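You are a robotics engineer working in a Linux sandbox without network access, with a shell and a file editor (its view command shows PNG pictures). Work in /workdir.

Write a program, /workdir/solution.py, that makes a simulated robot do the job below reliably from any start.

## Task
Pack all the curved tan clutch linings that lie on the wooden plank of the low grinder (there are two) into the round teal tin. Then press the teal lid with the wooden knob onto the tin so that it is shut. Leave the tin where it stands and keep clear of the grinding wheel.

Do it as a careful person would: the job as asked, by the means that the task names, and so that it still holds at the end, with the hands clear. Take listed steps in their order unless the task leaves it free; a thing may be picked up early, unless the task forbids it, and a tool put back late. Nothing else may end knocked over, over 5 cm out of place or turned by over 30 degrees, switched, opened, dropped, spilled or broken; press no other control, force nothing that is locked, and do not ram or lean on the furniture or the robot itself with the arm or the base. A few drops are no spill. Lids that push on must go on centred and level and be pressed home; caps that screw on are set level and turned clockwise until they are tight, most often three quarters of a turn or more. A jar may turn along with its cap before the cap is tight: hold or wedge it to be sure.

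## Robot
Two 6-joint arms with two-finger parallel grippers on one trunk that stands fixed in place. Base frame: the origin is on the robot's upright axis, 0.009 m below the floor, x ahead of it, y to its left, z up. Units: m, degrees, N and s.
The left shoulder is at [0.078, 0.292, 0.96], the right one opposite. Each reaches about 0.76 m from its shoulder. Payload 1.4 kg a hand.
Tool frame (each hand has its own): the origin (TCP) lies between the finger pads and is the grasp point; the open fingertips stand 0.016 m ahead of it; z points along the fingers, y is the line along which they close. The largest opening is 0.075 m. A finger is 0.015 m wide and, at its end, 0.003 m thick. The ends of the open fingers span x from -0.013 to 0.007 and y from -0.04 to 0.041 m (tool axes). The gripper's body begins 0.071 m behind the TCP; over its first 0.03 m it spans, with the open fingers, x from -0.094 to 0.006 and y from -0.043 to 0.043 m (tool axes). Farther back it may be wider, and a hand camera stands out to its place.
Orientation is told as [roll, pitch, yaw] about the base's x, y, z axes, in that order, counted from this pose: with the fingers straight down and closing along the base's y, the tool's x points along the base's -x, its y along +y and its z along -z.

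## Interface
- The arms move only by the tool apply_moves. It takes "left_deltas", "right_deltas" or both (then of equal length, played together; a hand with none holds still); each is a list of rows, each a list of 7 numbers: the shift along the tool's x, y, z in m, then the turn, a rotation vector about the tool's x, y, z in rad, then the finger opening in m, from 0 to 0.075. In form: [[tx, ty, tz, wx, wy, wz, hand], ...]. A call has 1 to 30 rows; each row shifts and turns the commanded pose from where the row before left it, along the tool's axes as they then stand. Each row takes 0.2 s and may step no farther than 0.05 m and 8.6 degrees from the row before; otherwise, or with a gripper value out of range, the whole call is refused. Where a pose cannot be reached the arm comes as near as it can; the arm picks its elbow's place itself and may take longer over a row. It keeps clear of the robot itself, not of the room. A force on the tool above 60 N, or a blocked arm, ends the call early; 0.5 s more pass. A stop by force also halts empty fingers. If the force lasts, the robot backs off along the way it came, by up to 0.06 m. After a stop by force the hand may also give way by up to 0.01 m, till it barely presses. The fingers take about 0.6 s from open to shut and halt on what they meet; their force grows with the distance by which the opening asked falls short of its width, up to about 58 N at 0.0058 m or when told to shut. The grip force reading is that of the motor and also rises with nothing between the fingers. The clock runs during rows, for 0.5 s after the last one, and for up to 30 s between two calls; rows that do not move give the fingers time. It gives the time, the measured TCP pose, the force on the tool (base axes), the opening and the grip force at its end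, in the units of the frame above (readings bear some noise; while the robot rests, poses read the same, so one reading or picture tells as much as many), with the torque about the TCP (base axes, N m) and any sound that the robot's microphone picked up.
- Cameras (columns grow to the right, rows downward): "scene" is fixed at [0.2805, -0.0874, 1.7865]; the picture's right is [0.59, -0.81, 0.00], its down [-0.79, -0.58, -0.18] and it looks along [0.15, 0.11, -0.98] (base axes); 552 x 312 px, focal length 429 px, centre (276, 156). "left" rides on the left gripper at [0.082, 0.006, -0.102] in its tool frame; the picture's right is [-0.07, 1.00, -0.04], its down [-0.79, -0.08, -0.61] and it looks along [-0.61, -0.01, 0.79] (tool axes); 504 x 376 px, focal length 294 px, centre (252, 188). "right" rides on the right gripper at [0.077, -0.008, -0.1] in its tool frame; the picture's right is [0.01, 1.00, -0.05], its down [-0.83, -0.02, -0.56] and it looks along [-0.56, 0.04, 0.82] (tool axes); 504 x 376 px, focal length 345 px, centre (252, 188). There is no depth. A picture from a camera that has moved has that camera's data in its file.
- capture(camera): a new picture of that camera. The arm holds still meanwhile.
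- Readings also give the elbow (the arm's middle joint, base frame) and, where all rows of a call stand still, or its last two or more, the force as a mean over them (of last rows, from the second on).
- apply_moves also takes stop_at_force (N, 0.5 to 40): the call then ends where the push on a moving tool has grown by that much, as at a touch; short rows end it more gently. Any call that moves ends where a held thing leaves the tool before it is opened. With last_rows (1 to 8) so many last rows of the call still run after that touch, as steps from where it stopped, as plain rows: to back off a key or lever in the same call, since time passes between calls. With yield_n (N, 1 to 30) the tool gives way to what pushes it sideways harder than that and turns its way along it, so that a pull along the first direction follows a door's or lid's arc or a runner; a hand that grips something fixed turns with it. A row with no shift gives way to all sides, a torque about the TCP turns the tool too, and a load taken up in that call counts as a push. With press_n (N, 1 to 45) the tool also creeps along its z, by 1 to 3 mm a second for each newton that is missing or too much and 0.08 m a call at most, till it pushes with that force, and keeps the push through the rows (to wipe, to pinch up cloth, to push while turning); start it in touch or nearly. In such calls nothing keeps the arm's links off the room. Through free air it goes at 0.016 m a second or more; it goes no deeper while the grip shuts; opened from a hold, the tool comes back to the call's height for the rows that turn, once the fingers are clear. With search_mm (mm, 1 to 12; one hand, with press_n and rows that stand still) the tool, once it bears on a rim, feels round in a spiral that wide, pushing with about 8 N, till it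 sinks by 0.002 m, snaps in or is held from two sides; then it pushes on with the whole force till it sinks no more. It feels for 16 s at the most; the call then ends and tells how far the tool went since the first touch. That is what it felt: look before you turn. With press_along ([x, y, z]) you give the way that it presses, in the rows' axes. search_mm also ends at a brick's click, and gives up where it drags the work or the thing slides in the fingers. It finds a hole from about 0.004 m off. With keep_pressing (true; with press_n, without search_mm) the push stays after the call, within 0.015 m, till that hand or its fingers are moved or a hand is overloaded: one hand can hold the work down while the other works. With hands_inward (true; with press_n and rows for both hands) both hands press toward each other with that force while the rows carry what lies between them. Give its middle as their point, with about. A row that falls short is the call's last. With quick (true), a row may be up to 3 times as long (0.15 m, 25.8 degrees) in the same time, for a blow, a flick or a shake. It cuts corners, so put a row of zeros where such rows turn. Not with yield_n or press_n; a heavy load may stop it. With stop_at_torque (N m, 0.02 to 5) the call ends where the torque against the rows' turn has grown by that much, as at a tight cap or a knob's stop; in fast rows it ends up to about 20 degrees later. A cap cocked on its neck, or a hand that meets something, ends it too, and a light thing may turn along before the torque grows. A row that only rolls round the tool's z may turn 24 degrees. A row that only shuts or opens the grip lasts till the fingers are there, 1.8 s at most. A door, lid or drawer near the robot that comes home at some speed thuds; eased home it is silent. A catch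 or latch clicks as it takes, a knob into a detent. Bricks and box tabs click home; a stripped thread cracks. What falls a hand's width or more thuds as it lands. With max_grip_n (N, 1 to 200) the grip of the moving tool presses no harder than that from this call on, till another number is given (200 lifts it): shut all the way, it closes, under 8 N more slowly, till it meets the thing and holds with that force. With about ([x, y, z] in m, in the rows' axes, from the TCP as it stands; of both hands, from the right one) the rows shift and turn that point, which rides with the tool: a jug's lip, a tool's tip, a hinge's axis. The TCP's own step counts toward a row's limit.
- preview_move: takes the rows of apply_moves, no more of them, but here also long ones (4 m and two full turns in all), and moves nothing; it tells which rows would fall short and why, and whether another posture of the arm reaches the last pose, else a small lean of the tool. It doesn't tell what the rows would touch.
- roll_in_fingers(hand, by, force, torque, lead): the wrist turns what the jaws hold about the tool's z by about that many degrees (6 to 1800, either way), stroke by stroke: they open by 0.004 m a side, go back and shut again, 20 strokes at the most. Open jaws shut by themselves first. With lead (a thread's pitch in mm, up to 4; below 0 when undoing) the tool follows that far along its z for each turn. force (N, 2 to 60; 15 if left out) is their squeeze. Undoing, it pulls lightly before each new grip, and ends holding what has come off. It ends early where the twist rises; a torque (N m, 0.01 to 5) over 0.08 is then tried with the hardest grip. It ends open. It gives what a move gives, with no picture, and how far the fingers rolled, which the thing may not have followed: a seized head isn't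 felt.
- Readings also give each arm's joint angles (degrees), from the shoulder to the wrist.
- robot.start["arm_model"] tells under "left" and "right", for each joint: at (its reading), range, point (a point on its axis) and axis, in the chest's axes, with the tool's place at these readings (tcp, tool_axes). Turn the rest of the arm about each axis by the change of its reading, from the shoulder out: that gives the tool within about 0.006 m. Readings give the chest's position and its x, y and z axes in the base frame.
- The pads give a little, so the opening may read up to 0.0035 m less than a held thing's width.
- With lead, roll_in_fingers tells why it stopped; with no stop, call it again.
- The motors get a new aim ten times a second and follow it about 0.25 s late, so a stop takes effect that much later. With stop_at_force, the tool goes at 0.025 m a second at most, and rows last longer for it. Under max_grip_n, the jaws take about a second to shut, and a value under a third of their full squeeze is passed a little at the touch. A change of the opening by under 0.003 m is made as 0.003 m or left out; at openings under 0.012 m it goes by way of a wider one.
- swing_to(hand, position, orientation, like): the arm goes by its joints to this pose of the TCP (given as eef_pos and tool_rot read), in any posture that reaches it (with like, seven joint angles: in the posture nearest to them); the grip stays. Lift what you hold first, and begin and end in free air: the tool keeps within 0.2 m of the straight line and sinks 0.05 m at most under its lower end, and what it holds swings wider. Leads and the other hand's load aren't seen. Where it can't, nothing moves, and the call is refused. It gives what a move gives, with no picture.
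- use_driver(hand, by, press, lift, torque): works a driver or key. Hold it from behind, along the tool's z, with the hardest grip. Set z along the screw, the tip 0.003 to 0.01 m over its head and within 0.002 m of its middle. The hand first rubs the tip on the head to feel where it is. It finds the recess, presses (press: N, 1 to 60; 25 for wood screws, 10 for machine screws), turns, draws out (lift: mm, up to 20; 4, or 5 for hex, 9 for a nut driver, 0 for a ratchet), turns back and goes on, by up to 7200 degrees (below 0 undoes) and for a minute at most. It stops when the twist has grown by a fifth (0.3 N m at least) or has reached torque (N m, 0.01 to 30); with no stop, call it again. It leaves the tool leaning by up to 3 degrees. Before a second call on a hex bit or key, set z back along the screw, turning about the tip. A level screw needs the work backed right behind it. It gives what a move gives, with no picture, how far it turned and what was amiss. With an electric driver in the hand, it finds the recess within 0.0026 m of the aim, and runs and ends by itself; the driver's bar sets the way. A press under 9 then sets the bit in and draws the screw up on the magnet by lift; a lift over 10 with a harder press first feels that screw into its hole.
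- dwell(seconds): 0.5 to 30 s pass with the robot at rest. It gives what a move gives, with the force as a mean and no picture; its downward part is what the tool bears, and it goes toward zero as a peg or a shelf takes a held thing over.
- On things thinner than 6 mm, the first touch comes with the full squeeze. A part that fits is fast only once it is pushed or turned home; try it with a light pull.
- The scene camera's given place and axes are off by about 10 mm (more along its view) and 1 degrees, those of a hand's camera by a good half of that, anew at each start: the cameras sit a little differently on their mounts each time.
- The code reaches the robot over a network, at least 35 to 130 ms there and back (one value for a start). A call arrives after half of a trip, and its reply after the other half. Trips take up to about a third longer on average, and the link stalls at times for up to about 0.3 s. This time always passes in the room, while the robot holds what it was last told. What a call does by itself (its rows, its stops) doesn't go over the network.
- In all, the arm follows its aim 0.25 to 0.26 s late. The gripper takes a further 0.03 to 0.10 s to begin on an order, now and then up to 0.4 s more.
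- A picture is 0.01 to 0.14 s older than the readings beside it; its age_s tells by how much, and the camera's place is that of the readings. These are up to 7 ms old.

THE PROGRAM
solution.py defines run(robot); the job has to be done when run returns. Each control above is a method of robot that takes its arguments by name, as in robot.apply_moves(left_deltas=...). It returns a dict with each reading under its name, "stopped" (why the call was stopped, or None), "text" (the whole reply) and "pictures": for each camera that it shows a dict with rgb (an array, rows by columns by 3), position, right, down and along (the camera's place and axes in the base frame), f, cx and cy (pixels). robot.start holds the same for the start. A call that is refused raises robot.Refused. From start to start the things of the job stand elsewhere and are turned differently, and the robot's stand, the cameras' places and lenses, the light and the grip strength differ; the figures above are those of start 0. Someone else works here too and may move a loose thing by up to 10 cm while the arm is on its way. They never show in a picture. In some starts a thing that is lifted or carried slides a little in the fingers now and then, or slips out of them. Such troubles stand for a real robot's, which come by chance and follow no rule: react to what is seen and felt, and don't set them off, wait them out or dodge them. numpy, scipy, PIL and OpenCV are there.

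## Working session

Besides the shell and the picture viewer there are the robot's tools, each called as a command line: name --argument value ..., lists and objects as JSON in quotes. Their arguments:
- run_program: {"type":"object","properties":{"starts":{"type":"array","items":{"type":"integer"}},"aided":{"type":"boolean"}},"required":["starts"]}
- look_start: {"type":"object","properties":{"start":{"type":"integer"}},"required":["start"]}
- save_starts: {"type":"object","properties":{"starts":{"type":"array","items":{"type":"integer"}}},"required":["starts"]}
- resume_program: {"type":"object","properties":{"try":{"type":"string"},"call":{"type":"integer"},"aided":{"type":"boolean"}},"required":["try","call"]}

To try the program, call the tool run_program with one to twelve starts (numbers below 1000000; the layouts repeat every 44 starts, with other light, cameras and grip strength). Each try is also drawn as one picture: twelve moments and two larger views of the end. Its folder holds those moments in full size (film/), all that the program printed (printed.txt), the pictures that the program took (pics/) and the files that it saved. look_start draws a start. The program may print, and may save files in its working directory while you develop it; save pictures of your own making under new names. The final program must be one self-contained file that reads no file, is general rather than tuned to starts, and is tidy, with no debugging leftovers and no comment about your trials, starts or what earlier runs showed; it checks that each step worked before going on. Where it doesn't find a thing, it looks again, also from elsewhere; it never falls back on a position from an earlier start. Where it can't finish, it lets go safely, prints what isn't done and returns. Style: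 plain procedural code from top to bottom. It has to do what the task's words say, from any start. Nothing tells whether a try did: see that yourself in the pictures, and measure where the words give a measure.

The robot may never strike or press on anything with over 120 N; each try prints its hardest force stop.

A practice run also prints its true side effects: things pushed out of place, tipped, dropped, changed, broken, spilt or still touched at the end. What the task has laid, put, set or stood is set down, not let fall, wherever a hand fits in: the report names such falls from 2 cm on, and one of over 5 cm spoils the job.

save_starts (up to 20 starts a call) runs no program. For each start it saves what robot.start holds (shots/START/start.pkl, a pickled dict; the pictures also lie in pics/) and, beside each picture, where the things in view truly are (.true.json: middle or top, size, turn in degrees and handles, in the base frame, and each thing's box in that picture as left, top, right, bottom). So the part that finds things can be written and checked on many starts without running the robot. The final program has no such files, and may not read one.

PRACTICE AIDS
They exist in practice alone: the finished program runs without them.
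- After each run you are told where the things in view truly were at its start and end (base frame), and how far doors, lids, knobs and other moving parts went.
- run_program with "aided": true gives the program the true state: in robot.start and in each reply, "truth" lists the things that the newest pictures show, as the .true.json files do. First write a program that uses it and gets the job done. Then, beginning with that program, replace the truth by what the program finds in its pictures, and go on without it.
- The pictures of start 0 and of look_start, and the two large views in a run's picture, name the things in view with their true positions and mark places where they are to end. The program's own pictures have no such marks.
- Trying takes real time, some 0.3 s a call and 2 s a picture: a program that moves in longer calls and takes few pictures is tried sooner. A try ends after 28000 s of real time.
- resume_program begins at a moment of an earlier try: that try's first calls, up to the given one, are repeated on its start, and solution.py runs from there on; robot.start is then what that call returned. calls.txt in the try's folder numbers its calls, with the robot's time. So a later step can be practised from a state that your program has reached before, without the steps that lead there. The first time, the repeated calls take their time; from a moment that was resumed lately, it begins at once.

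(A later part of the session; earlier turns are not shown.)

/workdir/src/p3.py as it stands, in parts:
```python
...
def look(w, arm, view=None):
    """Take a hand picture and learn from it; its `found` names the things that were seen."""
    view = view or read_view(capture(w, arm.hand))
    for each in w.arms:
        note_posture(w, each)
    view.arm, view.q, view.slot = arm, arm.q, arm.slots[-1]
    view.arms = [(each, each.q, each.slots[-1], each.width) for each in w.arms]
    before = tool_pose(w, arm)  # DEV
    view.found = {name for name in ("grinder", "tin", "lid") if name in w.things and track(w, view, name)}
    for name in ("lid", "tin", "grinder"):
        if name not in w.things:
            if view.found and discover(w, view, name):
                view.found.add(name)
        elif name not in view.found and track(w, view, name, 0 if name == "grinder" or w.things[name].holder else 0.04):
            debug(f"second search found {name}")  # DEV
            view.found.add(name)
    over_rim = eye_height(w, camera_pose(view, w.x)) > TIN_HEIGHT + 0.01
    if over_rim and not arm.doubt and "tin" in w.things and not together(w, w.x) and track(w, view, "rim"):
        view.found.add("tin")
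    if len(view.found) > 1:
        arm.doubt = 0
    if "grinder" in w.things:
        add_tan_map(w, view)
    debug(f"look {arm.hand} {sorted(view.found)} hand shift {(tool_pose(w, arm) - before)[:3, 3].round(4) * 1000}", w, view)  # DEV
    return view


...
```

```bash
cd /workdir && f(){ sed -n "/^\[$2 /,/^\[$3 /p" runs/$1/dbg.txt | grep -v "peek" | sed "s/hand shift//; s/'//g; s/  */ /g; s/grinder/gr/g; s/ t=[0-9]*//" | cut -c1-170; echo; }; f 025_start66 7 20; f 025_start66 54 60; f 025_start63 38 48
```

```text
[7] look left [gr, lid, tin] [10.2 -4. 13.2] lid:1.00/66/0.20 tin:0.59/50/0.50 gr:1.00/40/0.11
[7] route 1 1 enough 2.0 got 5.5 ends 7.9 5.5
[9] look left [gr, lid, tin] [ 2.1 -1.5 -2.1] gr:1.00/39/0.18 tin:0.44/47/0.51 lid:0.79/24/0.03
[9] route 1 1 enough 2.0 got 5.5 ends 5.5 9.8
[10] route 1 1 enough 2.0 got 6.7 ends 9.8 6.7
[12] look right [gr, tin] [ 8.1 -22.6 -4.7] gr:1.00/40/0.18 tin:0.26/37/0.53 lid:0.04/26/2.31
[12] route 1 1 enough 2.0 got 6.8 ends 7.6 6.8
[14] look right [lid, tin] [-1.5 -1.9 -1.8] tin:0.31/37/0.25 lid:0.60/30/0.19
[14] lining [-0.1269 -0.0685 2.8668] 0.72
[14] lining [-0.0372 -0.0296 2.4591] 0.62
[14] pinch [-0.1269 -0.0685 2.8668] right 0.046 [-3.1528 0.0459 0.0807 -0.0002 -0.0001] 1.29
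[14] route 1 1 enough 2.0 got 2.7 ends 6.9 2.7
[16] look right [] [0. 0. 0.]
[16] close look 0.58 of 0.92
[16] refined [-0.1272 -0.0685 2.8367]
[16] route 2 3 enough 2.0 got 2.8 ends 2.1 1.4
[18] look right [] [0. 0. 0.]
[18] close look 0.62 of 0.93
[18] refined [-0.1271 -0.0686 2.8296]
[18] glide [ -2.1 -12.3 -34.7] 3.1
[19] BLOCKED [ -2.9 -13.1 -33.7]
[20] route 3 1 enough 2.0 got 2.4 ends 1.4 5.8

[54] look right [tin] [4.7 4.3 4.7] tin:0.57/61/0.37
[54] lining [-0.0361 -0.0279 2.4827] 0.61
[54] pinch [-0.0361 -0.0279 2.4827] right 0.046 [-1.8917 1.1209 -0.1807 0.0093 0.0004] -0.70
[54] PUSH right [-0.0426 -0.0681 3.4796] [-1.0339 0.8648 -0.5604 0.0311 -0.0224 -0.0292 0.0678 3.1416 0.9448 0.0299 0.0017 0. ] 0.77
[54] route 1 1 enough 2.0 got 2.7 ends 7.9 2.7
[56] look right [gr, tin] [1.8 3.9 2.3] gr:0.54/28/0.32 tin:0.35/23/0.31
[56] close look 0.12 of 0.37
[56] refined [-0.0358 -0.0293 2.483 ]
[56] route 2 3 enough 2.0 got 2.7 ends 1.9 1.7
[58] look right [gr] [0.1 0.1 0.4] gr:0.52/24/0.24
[58] close look 0.08 of 0.43
[59] route 8 1 enough 2.0 got 2.9 ends -1.4 3.6
[59] WHEEL -4 at 1/11
[61] second search found tin
[61] look right [gr, tin] [-0.2 -1.1 -0.3] gr:0.66/40/0.18 tin:0.69/60/0.39 rim:0.96/40/0.42
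[61] route 1 1 enough 2.0 got 3.7 ends 3.7 3.9
[63] look right [gr, tin] [ 1.8 -1.5 -2.1] gr:0.75/40/0.32 tin:0.57/64/0.24 rim:0.71/40/0.60
[63] lining [-0.0371 -0.0312 2.4577] 0.67
[63] pinch [-0.0371 -0.0312 2.4577] right 0.046 [-1.873 1.1585 -0.1876 0.0096 -0.0001] -0.67
[63] PUSH right [-0.0455 -0.0706 3.4053] [-1.1958 0.8329 -0.5418 0.0294 -0.0175 -0.0275 0.0584 3.1416 0.8676 0.0822 0.0016 0. ] 0.77
[63] route 1 1 enough 2.0 got 2.8 ends 4.0 2.8
[65] look right [gr, tin] [ 2.6 -0.8 6.5] gr:0.60/29/0.26 tin:0.62/20/0.41
[65] close look 0.41 of 0.54
[65] refined [-0.0379 -0.0311 2.4871]
[65] route 1 3 enough 2.0 got 2.8 ends 2.8 1.7
[67] look right [gr] [0.6 0.3 0.7] gr:0.62/24/0.21
[67] close look 0.44 of 0.49
[67] refined [-0.0375 -0.032 2.4536]
[67] glide [ -2.5 -3.3 -14.1] 2.0
[68] glide [1.1 1.7 1.9] 0.4
[69] glide [ 0.4 -0.7 -0.2] 0.3
[71] look right [gr, tin] [ 4.2 -0.9 0.5] gr:0.76/33/0.35 tin:0.70/20/0.43
[73] route 3 1 enough 2.0 got 2.9 ends 1.1 6.2
[75] look right [gr, tin] [-0.4 0.1 0.2] gr:0.65/40/0.20 tin:0.61/62/0.33 rim:0.66/40/0.80
[75] route 1 1 enough 2.0 got 4.3 ends 6.5 4.3
[77] second search found lid
[77] look right [gr, lid] [1.1 0.2 0.9] gr:0.62/26/0.21 lid:-0.16/43/3.63 lid:0.88/47/0.18
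[77] lining [-0.0382 -0.0821 2.7454] 0.73
[77] pinch [-0.0382 -0.0821 2.7454] right 0.046 [-2.6296 0.8908 0.1428 0.0026 0.0016] 0.97
[77] route 1 1 enough 2.0 got 2.9 ends 4.3 2.9
[79] look right [] [0. 0. 0.]
[79] close look 0.27 of 0.56
[79] refined [-0.0396 -0.0814 2.7744]
[79] route 1 3 enough 2.0 got 2.7 ends 2.7 1.8
[81] look right [] [0. 0. 0.]
[81] close look 0.33 of 0.52
[81] refined [-0.0403 -0.0811 2.7879]
[81] glide [ 0.5 1. -11.1] 0.8
[82] glide [0.1 0.8 0.4] 0.3
[83] look right [] [0. 0. 0.]
[84] width 0.0187
[85] look right [] [0. 0. 0.]
[85] lay [0.411 0.6656 0.0214 0.0007 0.0013 0.0249] 1.09
[85] route 3 2 enough 2.0 got 2.3 ends 0.8 1.8
[88] look right [lid, tin] [-0.6 0.7 0.3] lid:0.79/33/0.23 rim:0.72/34/0.20
[88] glide [ 1.1 -0.2 -0.7] 0.6
[88] glide [ 1.1 -0.2 -51.7] 0.6
[89] glide [ 0. 1. -0.] 0.3
[90] look right [lid, tin] [ 0.8 -0.8 0.5] tin:0.64/58/0.46 lid:1.00/20/0.23 rim:0.54/26/1.01
[91] glide [-0.2 1. 50.7] 0.3
[92] glide [-0.3 0.7 1.2] 0.2
[92] route 1 1 enough 2.0 got 2.5 ends 2.9 6.1
[94] look right [tin] [ 5.2 -0.6 4.4] rim:0.61/36/0.56
[94] FILL 0.21
[94] fit [104. -1.2 -50. ] tilt [0. 0.]
[94] hold left [-0.4802 0.9829 -0.0002 0.0059 -0.031 ] 0.46
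[94] route 1 1 enough 2.0 got 4.7 ends 6.3 9.8
[96] route 1 3 enough 2.0 got 3.0 ends 9.7 1.9
[98] look left [lid] [-2.7 -2.1 -5.1] lid:0.93/30/0.18
[98] glide [ 6.6 -2.7 -26.2] 0.5
[99] glide [-3.4 4.3 -7. ] 1.0
[100] glide [-4.6 2.9 -6.4] 1.7
[101] glide [-4.3 1.7 -5.8] 1.6
[103] look left [lid] [-3.1 1.6 -4.8] lid:0.51/34/0.23
[103] glide [-2.2 1.3 -1.9] 0.8
[104] glide [-1.7 -1.5 -1.8] 0.5
[105] glide [-0.4 1.4 -1.9] 0.4
[106] glide [-1.4 -1. -1.8] 0.3
[108] knob width 0.0201
[108] glide [ 0. 0. 20.] 0.0
[109] glide [ 1.9 -3.3 4.6] 0.3
[109] route 5 1 enough 2.0 got 2.3 ends 0.8 2.5
[110] route 1 1 enough 2.0 got 3.7 ends 9.9 3.7
[112] look left [gr, lid, tin] [-4.7 -0.5 1.9] gr:0.97/33/0.17 tin:0.83/30/0.24 lid:0.65/57/0.36
[113] look right [lid, tin] [ 2.2 -1.4 2. ] tin:0.55/64/0.40 lid:0.74/56/0.20
[113] fit [-12.7 7.2 20.7] tilt [-4.3 3.7]
[113] glide [ 7.1 -4.8 -7.7] 1.1
[114] glide [1.4 0.3 4. ] 0.5
[115] glide [ 2.9 -1.4 4.8] 0.5
[116] glide [-0.6 -0.2 -0.2] 0.2
[117] look left [gr, lid, tin] [-1.1 -2. -0. ] gr:0.97/32/0.16 tin:0.84/32/0.33 lid:0.62/55/0.39
[118] look right [lid, tin] [-0.1 0.2 -0.1] tin:0.62/61/0.37 lid:0.71/54/0.29
[118] fit [-5.9 1.1 13.3] tilt [-5.1 2.9]
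[118] STROKE
[120] look left [gr, lid] [-0.5 -0.2 -0.3] gr:1.00/26/0.13 lid:0.64/48/0.64
[121] look right [lid, tin] [ 0. -0.3 0.1] tin:0.53/39/0.42 lid:0.20/48/0.99
[121] fit [ -0.2 -0.5 -11.4] tilt [-4.2 2.8]
[123] look left [gr, lid] [-0.1 0. 0.3] gr:0.90/25/0.17 lid:0.52/44/0.51
[124] look right [lid, tin] [ 0.1 -0.2 0.1] tin:0.61/36/0.35 lid:0.16/44/1.11
[124] fit [-0.8 -0.6 -8.7] tilt [ 0.4 -0.2]
[125] press 5 moved [-1.1 0.8 -0.9] F [-0.7, 1.0, 2.4]
[126] press 10 moved [-4. 2.2 -3.1] F [-2.5, 2.0, 7.3]
[127] press 15 moved [-6.3 2.4 -5.9] F [-2.1, 1.7, 11.1]
[128] HEARD snap
[128] press 20 moved [-7.9 3.3 -8.3] F [-3.2, 2.2, 15.2]
[130] glide [ 0. 0. 30.] 0.0
[131] glide [ 1.2 -1.1 0.8] 0.1
[132] route 1 1 enough 2.0 got 3.6 ends 4.0 9.8
[133] route 1 1 enough 2.0 got 3.7 ends 3.7 9.5
[135] look right [lid, tin] [-0.2 -0.8 -0.1] tin:0.54/41/0.27 lid:0.66/55/0.33
[135] fit [ -1.2 -1. -11.8] tilt [-0.6 0.7]
[135] route 1 1 enough 2.0 got 6.0 ends 9.2 9.8
[136] end real 443 s

[38] look right [lid, tin] [ 0.1 -0. -1. ] tin:0.70/64/0.17 lid:0.79/51/0.19 rim:0.94/40/0.40
[38] lining [-0.0425 -0.0242 0.3251] 0.74
[38] pinch [-0.0425 -0.0242 0.3251] right 0.046 [ 0.6362 1.3377 0.0832 -0.0133 -0.0005] 0.33
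[38] PUSH right [-0.0229 -0.064 0.6145] [ 1.1967 0.9782 -0.5008 0.004 0.0254 -0.0117 -0.0567 0. 1.1904 0.0638 -0.0028 0. ] 0.75
[38] route 1 1 enough 2.0 got 2.5 ends 5.2 2.5
[40] look right [gr, lid, tin] [ 0.5 -4. -0.7] gr:0.47/30/0.19 tin:0.48/49/0.39 lid:0.64/33/0.51
[40] close look 0.48 of 0.56
[40] refined [-0.0421 -0.024 0.3164]
[40] route 2 3 enough 2.0 got 2.5 ends 2.3 1.9
[42] look right [gr, lid, tin] [-1.6 1.9 -0.1] gr:0.50/28/0.17 tin:0.40/41/0.34 lid:0.30/30/0.94
[42] close look 0.40 of 0.48
[42] refined [-0.042 -0.0236 0.3139]
[42] glide [ 1.4 -3.3 -13.9] 0.5
[43] glide [1. 0.4 0.6] 0.3
[45] look right [tin] [-0.6 -0.8 -0.7] tin:0.64/38/0.37
[47] route 7 1 enough 2.0 got 2.0 ends -1.5 3.2
[47] WHEEL -5 at 0/10
[49] look right [lid, tin] [-0.8 1.8 -0.4] tin:0.60/62/0.24 lid:0.69/54/0.18 rim:0.95/31/0.59
[49] route 1 1 enough 2.0 got 3.2 ends 3.2 4.8
[51] look right [gr, lid, tin] [-1.1 1.3 0. ] gr:0.64/40/0.21 tin:0.67/64/0.21 lid:1.00/30/0.21 rim:0.89/36/0.40
[51] lining [-0.0353 -0.0698 0.3814] 0.73
[51] pinch [-0.0353 -0.0698 0.3814] right 0.046 [-0.0179 1.0071 0.0003 -0.0003 -0. ] 1.20
[51] route 1 1 enough 2.0 got 2.5 ends 4.7 2.9
[53] look right [tin] [ 1.5 -4.5 -1.3] tin:0.48/25/0.24
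[53] close look 0.43 of 0.46
[53] refined [-0.0353 -0.0695 0.3778]
[53] route 1 4 enough 2.0 got 2.6 ends 2.6 1.4
[55] look right [tin] [0.3 0.4 0.5] tin:0.54/25/0.27
[55] close look 0.35 of 0.42
[55] refined [-0.0355 -0.0694 0.3744]
[55] glide [ -0.6 -0.1 -11.2] 0.3
[56] glide [0.9 1.3 0.5] 0.5
[57] look right [] [0. 0. 0.]
[58] width 0.019
[59] look right [] [0. 0. 0.]
[59] lay [0.1124 0.681 0.0127 0.0016 0.0001 0.0267] 1.25
[59] route 7 2 enough 2.0 got 2.4 ends 0.7 1.8
[61] look right [gr, lid, tin] [-1.8 0.1 -1.9] gr:0.86/22/0.11 tin:0.46/39/0.39 lid:0.80/20/0.44 rim:0.67/35/0.90
[61] glide [3.4 1.3 2.1] 0.7
[62] glide [-0.1 1. -0. ] 0.1
[62] glide [ -0.1 1. -51. ] 0.1
[63] glide [-0.4 -1.4 -0.9] 0.2
[64] look right [tin] [ 1.5 -1.7 -0.6] tin:0.75/64/0.32 rim:0.53/29/0.81
[65] glide [-1. -1.1 49.5] 0.1
[66] glide [-0.5 -1.4 0.9] 0.2
[66] route 1 1 enough 2.0 got 2.3 ends 2.8 4.0
[69] look right [lid, tin] [-1.3 0.6 -2.2] lid:0.89/27/0.19 rim:0.80/37/0.38
[69] FILL 0.36
[69] fit [108.7 43.4 -49.9] tilt [0. 0.]
[69] hold left [-0.5472 0.6705 0. 0.0062 -0.0012] 1.66
[69] route 1 1 enough 2.0 got 2.7 ends 4.0 9.8
[71] route 1 2 enough 2.0 got 3.0 ends 9.7 2.4
[73] look left [lid, tin] [-0.1 0. 0.3] tin:0.75/16/0.23 lid:0.85/47/0.20
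[73] glide [ 1.1 2.9 -33. ] 0.4
[74] glide [-0.2 0.4 -0.7] 0.3
[75] look left [lid, tin] [-1.8 -1.9 0.1] tin:0.96/23/0.25 lid:0.94/61/0.40
[75] glide [ 1.1 3.1 -0.7] 0.4
[76] glide [-1.5 1.9 -0.3] 0.7
[77] glide [-1.5 1.4 -1.3] 0.6
[78] glide [-1.3 1.7 -1.2] 0.7
[80] knob width 0.0205
[80] glide [ 0. 0. 20.] 0.0
[81] glide [-1.5 0. 1. ] 0.3
[81] route 1 1 enough 2.0 got 2.6 ends 2.6 2.6
[82] route 1 1 enough 2.0 got 4.1 ends 9.9 4.1
[84] look left [gr, lid, tin] [2. 0.1 0.4] gr:1.00/17/0.19 tin:0.72/29/0.22 lid:0.91/57/0.20
[85] look right [lid, tin] [ 3.3 -1.8 0.7] tin:0.65/64/0.24 lid:0.65/48/0.39
[85] fit [-4.3 3.9 24.1] tilt [-5.6 2.9]
[85] glide [ -0.3 -0.7 -11. ] 0.7
[86] glide [ 1.4 -1.7 2.5] 0.5
[87] glide [-0.6 -0.9 0.9] 0.3
[88] look left [gr, lid] [-1.1 -0.6 -0.9] gr:1.00/18/0.21 lid:0.93/49/0.22
[89] look right [lid, tin] [ 0.2 -0.3 0.3] tin:0.62/64/0.35 lid:0.69/54/0.20
[89] fit [-6.2 4.3 11. ] tilt [-4.3 2.3]
[89] STROKE
[91] look left [lid] [-0. 0. -0.] tin:0.03/18/2.70 lid:0.88/43/0.23
[92] look right [lid, tin] [0. 0.2 0.1] tin:0.38/42/0.21 lid:0.51/50/0.23
[92] fit [ 0.7 1.1 -10.4] tilt [-0.7 0.6]
[93] press 5 moved [-2.6 0.6 -4.3] F [-2.1, 1.9, 3.6]
[94] HEARD snap
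[94] press 10 moved [-3.8 1.2 -7. ] F [-2.5, 0.8, 11.7]
[96] glide [ 0. 0. 30.] 0.0
[97] glide [ 1.9 -1.3 0.3] 0.3
[98] route 1 1 enough 2.0 got 3.9 ends 4.0 9.8
[99] route 1 1 enough 2.0 got 2.9 ends 4.3 7.4
[101] look right [gr, lid, tin] [ 0.8 0.2 -0.2] gr:0.68/25/0.18 tin:0.70/44/0.25 lid:0.71/53/0.19
[101] fit [ -0.2 0. -13.1] tilt [-0.7 -0.7]
[101] route 1 1 enough 2.0 got 5.0 ends 7.4 9.8
[102] end real 329 s
```

```bash
cd /workdir && wc -l src/*.py && cat mk.sh br.sh sh.sh && cat src/p1.py
```

```text
   43 src/devtail.py
  292 src/p1.py
  217 src/p2.py
  386 src/p3.py
  250 src/p4.py
  171 src/p5.py
   23 src/p9.py
 1382 total
#!/bin/bash
cd /workdir; cat src/p*.py "$@" src/devtail.py > solution.py
#!/bin/bash
# brief log of many runs
for r in "$@"; do echo "== $r"; grep -v "glide\|route\|refined\|  then\|] push\|] look\|peek\|] lining\|knob width\|close look\|STROKE" runs/$r/dbg.txt | python3 -c "
import sys,re
o=[]
for l in sys.stdin:
    l=re.sub(r' t=\d+','',l.strip());l=re.sub(r' +',' ',l)
    l=re.sub(r'(pinch \[.*?\] \w|lay|hold \w+|PUSH \w+ \[.*?\]).*\] (\S+)$',r'\1 \2',l);l=re.sub(r' moved.*','',l);l=re.sub(r' tilt \[-?0\. -?0\.\]','',l)
    o.append(l)
print('; '.join(o))"; done
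#!/bin/bash
# short log
grep -v "glide\|route\|refined\|  then\|] push" runs/$1/dbg.txt | awk '!(/fit/ && $0==p){print} {p=$0}' | sed "s/hand shift//; s/'//g; s/  */ /g; s/grinder/gr/g" | cut -c1-170
"""Pack the two clutch linings into the teal tin and press its lid on.

The arms' readings are some degrees off, so every hand picture is matched against the outlines
of the tin, the lid and the blue ring on the grinding wheel. A Kalman filter turns these matches
into the things' places and the arms' joint errors. Every pose and path is planned against a
solid model of the grinder, the tin, the lid and the other arm. Lengths are in m, angles in rad.
"""
from contextlib import suppress
from types import SimpleNamespace as Record

import cv2
import numpy as np
from numpy.linalg import inv, norm
from scipy.ndimage import uniform_filter1d
from scipy.spatial.distance import cdist
from scipy.spatial.transform import Rotation

X, Y, UP = np.eye(3)
RANDOM = np.random.default_rng(0)
NO_LOAD = np.zeros((0, 4))
ROUGH_HAND = np.array([[-0.02, 0, -0.04, 0.07], [0, 0, -0.13, 0.11]])  # two balls round a whole hand
JOINTS = [0, 1, 3, 4, 5, 6]
OPEN = 0.075
TRUNK_RADIUS = 0.17

TIN_RADIUS, TIN_HEIGHT = 0.0477, 0.05
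LID_RADIUS, LID_HEIGHT, KNOB_HEIGHT = 0.0501, 0.044, 0.039
LID_HOME = -0.014  # height of the shut lid's lower edge over the tin's rim
LID_WEIGHT = 0.9  # N
LID_STROKE = [(0.013, 0.006, 0.1), (0.004, 0.006, 0.1), (-0.001, 0.006, 0.1), (-0.003, 0.002, 0.1), (-0.005, -0.003, 0.09),
              (-0.008, -0.002, 0.04), (-0.011, -0.001, 0)]  # height, distance short of the tin's axis, and tilt
LID_PROFILE = np.array([[50.1, 0.5], [50.1, 15.5], [49.3, 17.3], [46.5, 20], [43, 21.2], [35, 22.3],
                        [22, 23.4], [8, 24]]) / 1000  # radius and height, from skirt to knob
LINING_RADIUS, LINING_HALF_ARC, LINING_WIDTH, LINING_HEIGHT = 0.054, 0.61, 0.02, 0.013
HUB = np.array([0, 0, 0.125])  # grinder frame: origin on the plank under the wheel, x to the motor
GRINDER_PARTS = [(0.1, -0.013, 0.013), (0.04, -0.02, 0), (0.018, -0.04, 0), (0.01, -0.048, 0),
                 (0.1, 0.06, 0.45)]  # radius and extent along the shaft: wheel, flange, nut, shaft, motor
PLANK_LOW, PLANK_HIGH = np.array([-0.195, -0.09, -0.05]), np.array([0.6, 0.17, 0])
MARGINS = {"grinder": (0.006, 0.013), "tin": (-0.004, 0.005), "lid": (-0.004, 0.005),
           "lining": (-0.003, 0.004)}  # the gaps that count as none and as ample
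FRICTION = np.radians([0.2, 0.75, 0.5, 0.45, 0.37, 0.33])  # how far each joint trails its command
DEAD_BAND = np.array([1.2, 2, 2, 4, 3, 5]) / 1000  # joint moves too small to be worth a change of lead
STIFFNESS = np.array([80, 80, 80, 11, 10, 10])  # N m for each rad by which a command leads its joint
FINGER_OUTLINE = np.array([[6, 55.5, -36], [6, 45.4, -11.3], [6, 40.7, 16], [6, 38.2, 16],
                           [-7.2, 38.2, 16.7], [-44.1, 38.2, -35.5]]) / 1000  # open, tool frame


class Stuck(Exception):
    """The job cannot be carried on."""


# ---------------------------------------------------------------- geometry

def unit(v):
    return v / (norm(v, axis=-1, keepdims=True) + 1e-12)


def along(amounts, axis):
    return np.multiply.outer(amounts, axis)


def xyz(x, y, z):
    return np.stack(np.broadcast_arrays(x, y, z), -1)


def polar(radius, angle, height):
    return xyz(radius * np.cos(angle), radius * np.sin(angle), height)


def frame(shift=(0, 0, 0), turn=(0, 0, 0)):
    """One or many 4x4 poses from shifts and rotation vectors."""
    shift, turn = np.broadcast_arrays(shift, turn)
    pose = np.tile(np.eye(4), (shift.size // 3, 1, 1))
    pose[:, :3, :3] = Rotation.from_rotvec(turn.astype(float).reshape(-1, 3)).as_matrix()
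    pose[:, :3, 3] = shift.reshape(-1, 3)
    return pose.reshape(shift.shape[:-1] + (4, 4))


def carry(pose, points):
    return points @ np.swapaxes(pose[..., :3, :3], -1, -2) + pose[..., None, :3, 3]


def turn_of(pose):
    return Rotation.from_matrix(pose[..., :3, :3]).as_rotvec()


def steps_between(poses):
    """Shifts and rotation vectors from each pose to the next."""
    steps = inv(poses[:-1]) @ poses[1:]
    return steps[:, :3, 3], turn_of(steps)


def subdivide(corners, counts):
    parts = [np.linspace(a, b, n, endpoint=False) for a, b, n in zip(corners, corners[1:], counts)]
    return np.vstack(parts + [corners[-1]])


def slopes(function, x):
    return (function(x + 1e-5 * np.eye(len(x))) - function(x)).T / 1e-5


def scatter(count, low, high):
    return RANDOM.uniform(low, high, (count, len(low)))


def search(score, candidates, spread, rounds=7, shrink=0.65):
    """Climb from the best candidates by ever smaller random steps. Gives the winner and its score."""
    for step in range(rounds + 1):
        batches = np.array_split(candidates, 1 + len(candidates) // 500)
        scores = np.concatenate([score(batch) for batch in batches])
        best = candidates[np.argsort(-scores)[:max(3, int(24 * shrink ** (1.6 * step)))]]
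        children = np.repeat(best, 240 // len(best), 0)
        candidates = np.vstack([best, children + RANDOM.normal(size=children.shape) * spread * shrink ** step])
    return best[0], scores.max()


# ---------------------------------------------------------------- arms

def read_pose(reply, hand):
    pose = frame(reply[hand + "_eef_pos"])
    turn = Rotation.from_euler("xyz", reply[hand + "_tool_rot"], degrees=True)
    pose[:3, :3] = turn.as_matrix() @ np.diag([-1, 1, -1])
    return pose


def read_camera(picture):
    axes = np.column_stack([picture["right"], picture["down"], picture["along"]])
    return frame(picture["position"], turn_of(axes))


def links(arm, q):
    """How each link is displaced from the model's posture at the joint angles q."""
    poses = [np.eye(4)]
    for i, (point, axis) in enumerate(zip(arm.point, arm.axis)):
        poses.append(poses[-1] @ frame(point, along(q[..., i] - arm.at[i], axis)) @ frame(-point))
    return poses[1:]


def forward(arm, q):
    return links(arm, q)[-1] @ arm.tool


def inverse(arm, pose):
    """Joint angles for tool poses, and the length of reach that is left over."""
    x, y, z = pose[..., :3, 0], pose[..., :3, 1], pose[..., :3, 2]
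    wrist = pose[..., :3, 3] + pose[..., :3, :3] @ arm.wrist - arm.point[0]
    heading = np.arctan2(wrist[..., 1], wrist[..., 0])
    out, side = polar(1, heading, 0), polar(1, heading + np.pi / 2, 0)
    lean = np.arcsin(np.clip((z * side).sum(-1), -1, 1))
    pitch = np.arctan2(z[..., 2], (z * out).sum(-1))
    hinge = np.cross(polar(np.cos(pitch), heading, np.sin(pitch)), side)
    roll = np.arctan2((y * hinge).sum(-1), -(x * hinge).sum(-1))
    upper, fore, last = arm.lengths
    shoulder = arm.point[1] - arm.point[0]
    ahead = norm(wrist[..., :2], axis=-1) - norm(shoulder[:2]) - last * np.cos(pitch)
    above = wrist[..., 2] - shoulder[2] - last * np.sin(pitch)
    span = np.hypot(ahead, above)
    bend = np.arccos(np.clip((span ** 2 - upper ** 2 - fore ** 2) / (2 * upper * fore), -1, 1))
    lift = np.arctan2(above, ahead) + np.arctan2(fore * np.sin(bend), upper + fore * np.cos(bend))
    angles = np.stack([heading, lift, bend, pitch - lift + bend, lean, roll], -1)
    return angles * arm.sign + arm.zero, upper + fore - span


def lead_for(arm, force):
    """By how much the joints' commands must lead for the hand to exert this upward force."""
    return force * slopes(lambda q: forward(arm, q)[..., 2, 3], arm.q) / STIFFNESS


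def read_arm(start, hand):
    model = {key: np.array(value, float) for key, value in start["arm_model"][hand].items()}
    chest = np.array(start["chest position"])
    point = model["point"][JOINTS] + chest
    tool = frame(model["tcp"] + chest, turn_of(model["tool_axes"].T))
    wrist = point[5] + tool[:3, 2] * ((point[4] - point[5]) @ tool[:3, 2])
    arm = Record(hand=hand, point=point, axis=unit(model["axis"][JOINTS]), tool=tool, sign=1, zero=0,
                 at=np.radians(model["at"][JOINTS]), limits=np.radians(model["range"][JOINTS]).T,
                 wrist=carry(inv(tool), wrist)[0],
                 lengths=norm(np.diff([*point[1:4], wrist], axis=0), axis=1),
                 width=start[hand + "_width"], grip=OPEN,
                 load=NO_LOAD, lift=0, source=None, misses=0, postures=[], slots=[], doubt=0.03, grey=(0.02, 0.08),
                 lead=np.array([-FRICTION, FRICTION]), rising=np.zeros(6, int))
    angles = inverse(arm, forward(arm, np.array([arm.at, arm.at + 0.05])))[0]
    arm.sign = np.sign(angles[1] - angles[0])
    arm.zero = arm.at - arm.sign * angles[0]
    arm.q = arm.aim = inverse(arm, read_pose(start, hand))[0]
    picture = start["pictures"][hand]
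    arm.mount = inv(read_pose(start, hand)) @ read_camera(picture)
    arm.field = np.array([picture["cx"], picture["cy"]]) / picture["f"]
    return arm


def hand_balls(arm, width):
    """Balls (x, y, z, radius) in the tool frame that stand for the gripper and its camera."""
    balls = []
    levels = [-0.064, -0.053, -0.04, -0.025, -0.011, 0.016]
    for z in np.r_[np.linspace(0.015, -0.04, 11), -0.047, -0.054, -0.063]:
        back = np.interp(z, levels, [-0.093, -0.093, -0.059, -0.039, -0.027, -0.007])
        thick = np.interp(z, levels, [0.025, 0.023, 0.018, 0.012, 0.006, 0.002])
        outer = [(x, thick) for x in np.linspace(back, 0.005, 2 + int(-back / 0.016))]
        for x, y in outer + [(back, 0.001), (0.005, 0.001)]:
            balls += [[x, side * (width / 2 + y), z, 0.001] for side in (-1, 1)]
    balls += [[x, y, -0.078, 0.009] for x in np.linspace(-0.086, -0.002, 5) for y in np.linspace(-0.035, 0.035, 5)]
    balls += [[-0.044, 0, z, 0.031] for z in np.linspace(-0.105, -0.18, 4)] + [[-0.084, 0, -0.097, 0.014]]
    camera = arm.mount[:3, 3] - 0.014 * arm.mount[:3, 2]
    balls += [[*point, 0.007] for point in np.linspace([-0.01, 0, -0.118], camera, 6, endpoint=False)]
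    return np.array(balls + [[*camera, 0.021]])


def body(arm, q, balls):
    """Centres and radii of the forearm's balls and of the given ones that ride on the tool."""
    poses = links(arm, q)
    wrist = carry(arm.tool, arm.wrist)[0]
    motor = unit(arm.point[4] - wrist)
    housing = np.array([wrist + 0.045 * motor, wrist + 0.07 * motor, (arm.point[3] + wrist) / 2 + 0.02 * motor])
    centres = [carry(poses[2], np.linspace(arm.point[2], arm.point[3], 6)), carry(poses[3], housing),
               carry(poses[5] @ arm.tool, balls[:, :3])]
    return np.concatenate(centres, -2), np.r_[[0.046] * 6, [0.04] * 3, balls[:, 3]]


# ---------------------------------------------------------------- what is known

def add_unknowns(w, blend, shift, spread):
    """Add six numbers to the filter: a blend of earlier ones plus an uncertain shift."""
    size = len(w.x)
    grow = np.vstack([np.eye(size), blend])
    w.x, w.cov = grow @ w.x, grow @ w.cov @ grow.T
    slot = np.arange(size, size + 6)
    w.x[slot] += shift
    w.cov[slot, slot] += np.square(spread)
    return slot


def error_blend(w, arm, q):
    """Joint errors at a posture as a blend of those at pictured postures, and how far they may differ."""
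    postures = np.array(arm.postures + [q])
    apart = cdist(postures, postures)
    kinship = 0.045 ** 2 + 0.012 ** 2 * np.exp(-apart / 1.5) + 0.0005 ** 2 * np.eye(len(apart))
    weights = np.linalg.solve(kinship[:-1, :-1], kinship[:-1, -1])
    blend = np.zeros((6, len(w.x)))
    for slot, weight in zip(arm.slots, weights):
        blend[range(6), slot] = weight
    return blend, np.sqrt(kinship[-1, -1] - weights @ kinship[:-1, -1])


def note_posture(w, arm):
    if not arm.postures or norm(arm.q - arm.postures[-1]) > 0.001:
        blend, spread = error_blend(w, arm, arm.q)
        arm.slots.append(add_unknowns(w, blend, 0, spread))
        arm.postures.append(arm.q)


def joint_error(w, arm, q):
    return error_blend(w, arm, q)[0] @ w.x


def true_joints(w, arm):
    return arm.q + joint_error(w, arm, arm.q)


def tool_pose(w, arm):
    return forward(arm, true_joints(w, arm))


def camera_pose(view, x):
    return forward(view.arm, view.q + x[..., view.slot]) @ view.arm.mount


def thing_pose(w, name, x=None):
    x = w.x if x is None else x
    thing = w.things[name]
    pose = frame(x[..., thing.slot[:3]], x[..., thing.slot[3:]])
    if thing.holder:
        arm = thing.holder
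        return forward(arm, arm.q + x @ error_blend(w, arm, arm.q)[0].T) @ thing.anchor @ pose
    return pose


def place_of(w, name):
    return thing_pose(w, name)[:3, 3]


def eye_height(w, camera):
    """How far a camera is above the plank."""
    return camera[..., 2, 3] - (place_of(w, "grinder")[2] if "grinder" in w.things else 0)


def loosen(w, name, across, upward=0.0, tilt=0.0):
    """Allow for a thing having moved."""
    slot = w.things[name].slot
    w.cov[slot, slot] += np.square([across, across, upward, tilt, tilt, 0])
```

```bash
cd /workdir && cat src/p2.py
```

```text
# ---------------------------------------------------------------- pictures

def read_view(picture):
    rgb = cv2.GaussianBlur(np.float32(picture["rgb"]), (0, 0), 0.7)
    cyan = (rgb[..., 1] + rgb[..., 2]) / 2
    cool = cyan - rgb[..., 0]
    sharp = cv2.GaussianBlur(norm(np.dstack(np.gradient(rgb, axis=(0, 1))), axis=-1), (0, 0), 1.2)
    return Record(rgb=rgb, cool=cool, sharp=sharp, teal=np.clip((cool / (cyan + 15) - 0.08) / 0.3, 0, 1),
                  f=picture["f"], centre=np.array([picture["cx"], picture["cy"]]) - 0.5)


def project(view, points):
    return view.centre + view.f * points[..., :2] / np.maximum(points[..., 2:], 1e-3)


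def sample(image, pixels, outside=np.nan):
    grid = np.float32(pixels.reshape(-1, pixels.shape[-2], 2))
    values = cv2.remap(image, grid, None, cv2.INTER_LINEAR, borderValue=[outside] * 3)
    return values.reshape(pixels.shape[:-1] + image.shape[2:])


def edge_points(lines, eye):
    """Middles of the lines' pieces, and the directions that lead out of the shape as the eye sees it."""
    points = np.concatenate([(line[..., 1:, :] + line[..., :-1, :]) / 2 for line in lines], -2)
    steps = np.concatenate([np.diff(line, axis=-2) for line in lines], -2)
    return points, unit(np.cross(steps, eye[..., None, :] - points))


def outline(name, seen):
    """Border of a thing's teal or blue part, or the tin's rim, given its pose in the camera's frame."""
    eye, angle = inv(seen)[..., :3, 3], np.linspace(0, 2 * np.pi, 41)
    if name == "grinder":
        return edge_points([HUB + xyz(-0.0127, 0.051 * np.sin(angle), 0.051 * np.cos(angle))], eye)
    if name == "rim":
        return edge_points([polar(TIN_RADIUS - 0.0004, angle, TIN_HEIGHT)], eye)
    radius = TIN_RADIUS if name == "tin" else LID_RADIUS
    away = np.maximum(norm(eye[..., :2], axis=-1, keepdims=True), 1e-3)
    facing = np.arctan2(eye[..., 1:2], eye[..., :1])
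    half = np.arccos(np.minimum(radius / away, 1))
    near = facing + half * np.linspace(-1, 1, 25)
    wall = np.linspace(0.002, TIN_HEIGHT, 9) if name == "tin" else np.linspace(*LID_PROFILE[:2, 1], 4)
    lines = [polar(radius, near, wall[0]), polar(radius, facing + half, wall), polar(radius, facing - half, wall[::-1])]
    if name == "tin":
        return edge_points(lines + [polar(radius, near[..., ::-1], TIN_HEIGHT)], eye)
    far = np.pi - (np.pi - half) * np.cos(np.linspace(0.05, np.pi - 0.05, 37))
    drop = np.maximum(eye[..., 2:, None], 0.03) - LID_PROFILE[1:, 1]
    crest = LID_PROFILE[1 + np.argmax((LID_PROFILE[1:, 0] - (away * np.cos(far))[..., None]) / drop, -1)]
    return edge_points(lines + [polar(crest[..., 0], facing + far, crest[..., 1])], eye)


def outline_score(view, name, seen):
    """Up to 1: how much more teal there is just inside the outline than outside, or how sharp the rim is."""
    points, outward = outline(name, seen)
    def probe(image, gap):
        return sample(image, project(view, carry(seen, points + outward * gap)))
    if name == "rim":
        return np.nan_to_num(np.tanh(probe(view.sharp, 0) / 20)).mean(-1)
    return np.nan_to_num(sum(probe(view.teal, -gap) - probe(view.teal, gap) for gap in (0.0015, 0.005))).mean(-1) / 2


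def cover(w, view, skip=None):
    """For each pixel, the distance beyond which an arm or a known thing blocks the sight."""
    to_camera = inv(camera_pose(view, w.x))
    depth = np.full(view.teal.shape, 9, np.float32)
    for arm, q, slot, width in view.arms:
        centres, radii = body(arm, q + w.x[slot], hand_balls(arm, width))
        centres = carry(to_camera, centres)
        for centre, radius, pixel in zip(centres, radii, project(view, centres)):
            if centre[2] > radius + 0.025:
                size = int(view.f * (radius + 0.005) / centre[2])
                cv2.circle(depth, np.int32(pixel).tolist(), size, float(norm(centre) - radius), -1)
    angle = np.linspace(0, 2 * np.pi, 32)[:, None]
    hulls = {"tin": polar(TIN_RADIUS + 0.002, angle, [0, TIN_HEIGHT + 0.001]),
             "lid": polar(np.array([0.052, 0.052, 0.025]), angle, [-0.001, 0.019, 0.025]),
             "grinder": HUB + xyz([-0.013, 0.013], 0.102 * np.sin(angle), 0.102 * np.cos(angle))}
    solids = [carry(to_camera @ thing_pose(w, name), hulls[name].reshape(-1, 3)) for name in w.things if name != skip]
    blocks = [(points, norm(points.mean(0))) for points in solids]
    if eye_height(w, inv(to_camera)) < 0.005:
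        edge = xyz(np.linspace(PLANK_LOW[0], PLANK_HIGH[0], 200)[:, None], PLANK_LOW[1] + 0.015, [-0.05, 0.005])
        blocks.append((carry(to_camera @ thing_pose(w, "grinder"), edge.reshape(-1, 3)), 0))
    for points, distance in blocks:
        ahead = points[points[:, 2] > 0.01]
        if len(ahead) > 2:
            hull = cv2.convexHull(np.int32(project(view, ahead).round()))
            depth = np.minimum(depth, cv2.fillConvexPoly(np.full_like(depth, 9), hull, float(distance)))
    return depth


def in_sight(view, depth, points):
    return sample(depth, project(view, points), 0) > norm(points, axis=-1)


def find_edges(view, name, pixels, normals, reach):
    """Pixels to go along each normal to the outline's edge, and whether there is one."""
    steps = np.arange(-reach, reach + 0.1, 0.2)
    def profile(image, shift):
        return sample(image, pixels[:, None] + normals[:, None] * (steps + shift)[:, None])
    border = np.nan_to_num(profile(view.teal, -2.5) - profile(view.teal, 2.5)) > 0.3
    fall = (profile(view.cool, -1) - profile(view.cool, 1)) * border
    edge = np.nan_to_num(profile(view.sharp, 0) if name == "rim" else fall)
    best = edge.argmax(1)
    return steps[best], (edge.max(1) > 3) & (best > 0) & (best < len(steps) - 1)


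def gain(cov, slope, variance):
    return np.linalg.solve(slope @ cov @ slope.T + np.eye(len(slope)) * variance, slope @ cov).T


def together(w, x):
    """Whether the lid and the tin are so near that one must lie on the other."""
    return {"lid", "tin"} <= set(w.things) and norm((thing_pose(w, "lid", x) - thing_pose(w, "tin", x))[:3, 3]) < 0.085


def track(w, view, name, moved=0.0):
    """Look for an outline near where it is expected. If it is there, learn from it."""
    thing = "tin" if name == "rim" else name
    def seen(x):
        return inv(camera_pose(view, x)) @ thing_pose(w, thing, x)
    def deviation(x):
        step = inv(expected) @ seen(x)
        return np.concatenate([step[..., :3, 3], turn_of(step)], -1)
    def score(c):
        return (outline_score(view, name, expected @ frame(c[:, :3], c[:, 3:]))
                - 0.01 * norm(c / np.sqrt(np.diag(doubt) + 1e-8), axis=1))
    cov, across = w.cov.copy(), w.things[thing].slot[:2]
    cov[across, across] += moved ** 2
    expected, depth = seen(w.x), cover(w, view, thing)
    slope = slopes(deviation, w.x)
    doubt = slope @ cov @ slope.T
    unsure = np.trace(doubt[:3, :3]) > 0.04 ** 2 or name == "rim"
    least_shown = 0.5 if unsure else 0.25
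    if in_sight(view, depth, carry(expected, outline(name, expected)[0])).mean() < least_shown:
        return False
    options = RANDOM.multivariate_normal(np.zeros(6), 2 * doubt, 6000 if moved else 1000)
    best = search(score, options, np.minimum(np.diag(doubt) ** 0.5, [0.004] * 3 + [0.04] * 3), 5)[0]
    x = w.x + gain(cov, slope, np.square([0.001] * 3 + [0.02] * 3)) @ best
    for reach in (8, 5, 3, 3):
        points, outward = outline(name, seen(x))
        pixels = project(view, carry(seen(x), points))
        normals = unit(project(view, carry(seen(x), points + 1e-4 * outward)) - pixels)
        gaps, found = find_edges(view, name, pixels, normals, reach)
        merged = sample(view.teal, pixels + 3 * normals, 0) > 0.6
        visible = in_sight(view, depth, carry(seen(x), points)) & (found | ~merged)
        use = visible & found
        if use.sum() < 14 or visible.mean() < least_shown:
            return False
        slope = slopes(lambda x: (project(view, carry(seen(x), points[use])) * normals[use]).sum(-1), x)
        surprise, misses = gaps[use] + slope @ (x - w.x), gaps[use]
        for _ in range(5):
            weight = gain(cov, slope, 1.5 ** 2 * (1 + (3 * misses / reach) ** 2) ** 2)
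            misses = surprise - slope @ weight @ surprise
        x = w.x + weight @ surprise
    share = np.where(abs(misses) < 1.2, 1, -0.5).sum() / visible.sum()
    debug_track(**locals())  # DEV
    if share < (0.48 if unsure else 0.15 if together(w, w.x) else 0.3) or moved and together(w, x) and not together(w, w.x):
        return False
    cov -= weight @ slope @ cov
    w.x, w.cov = x, (cov + cov.T) / 2
    return True


def discover(w, view, name):
    """Search for a thing whose place is unknown. The tin and the grinder stand level with the others."""
    beside = "tin" if "tin" in w.things else "lid"
    to_camera, near = inv(camera_pose(view, w.x)), place_of(w, beside) + (0.03 if name == "lid" else 0) * UP
    extent = np.array({"lid": [0.2, 0.2, 0.035, 0.5, 0.5, 0], "tin": [0.28, 0.28, 0.02, 0, 0, 0],
                       "grinder": [0.28, 0.28, 0.02, 0, 0, np.pi]}[name])
    def score(c):
        seen = to_camera @ frame(near + c[:, :3], c[:, 3:])
        facing = (seen[:, :3, 0] * seen[:, :3, 3]).sum(1) > 0.05 if name == "grinder" else 1
        return outline_score(view, name, seen) * facing
    best, quality = search(score, scatter(40000, -extent, extent), extent * [0.03, 0.03, 0.3, 0.3, 0.3, 0.08], 9)
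    if quality < 0.3:
        return False
    blend, spread = np.zeros((6, len(w.x))), extent * [0.1, 0.1, 0.6, 0.3, 0.3, 0.1]
    best[:3] += near
    if name != "lid":
        blend[2, w.things[beside].slot[2]], best[2], spread[2] = 1, 0, 3e-4
    w.things[name] = Record(slot=add_unknowns(w, blend, best, spread), holder=None)
    if not track(w, view, name):
        del w.things[name]
    return name in w.things


def find_lid(picture):
    """The lid's rough place from the scene camera, or None."""
    view, camera = read_view(picture), read_camera(picture)
    rows, columns = np.nonzero(cv2.blur(view.teal, (13, 13)) > 0.3)
    if not len(rows):
        return None
    pick = RANDOM.integers(len(rows), size=20000)
    def place(c):
        rays = xyz(*((c[..., :2] - view.centre) / view.f).T, 1) @ camera[:3, :3].T
        return camera[:3, 3] + rays * (c[..., 2:] - camera[2, 3]) / rays[..., 2:]
    def score(c):
        return outline_score(view, "lid", inv(camera) @ frame(place(c))) * (norm(place(c)[:, :2], axis=1) < 0.85)
    candidates = xyz(columns[pick], rows[pick], RANDOM.uniform(0.4, 0.7, len(pick)))
    best, quality = search(score, candidates, [1.5, 1.5, 0.02])
    return place(best) if quality > 0.3 else None


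def calibrate_mount(arm, views):
    """Shift the hand's camera on its mount until the open fingers' outline fits all the pictures."""
    finger = subdivide(FINGER_OUTLINE, [10, 10, 2, 4, 14])
    points, outward = edge_points([finger, (finger * [1, -1, 1])[::-1]], arm.mount[:3, 3])
    def score(shifts):
        seen = inv(frame(shifts) @ arm.mount)
        inner, outer = (project(views[0], carry(seen, points + outward * side)) for side in (-gap, gap))
        steps = [norm(sample(view.rgb, inner, 0) - sample(view.rgb, outer, 0), axis=-1) for view in views]
        return np.log1p(np.array(steps) / 6).mean((0, 2))
    gap = 0.001
    shift = search(score, RANDOM.normal(size=(5000, 3)) * [0.005, 0.005, 0.009] @ arm.mount[:3, :3].T, 0.0015)[0]
    gap = 0.0004
    shift = search(score, shift + RANDOM.normal(size=(300, 3)) * 0.001, 0.0005)[0]
    arm.mount = frame(shift) @ arm.mount
```

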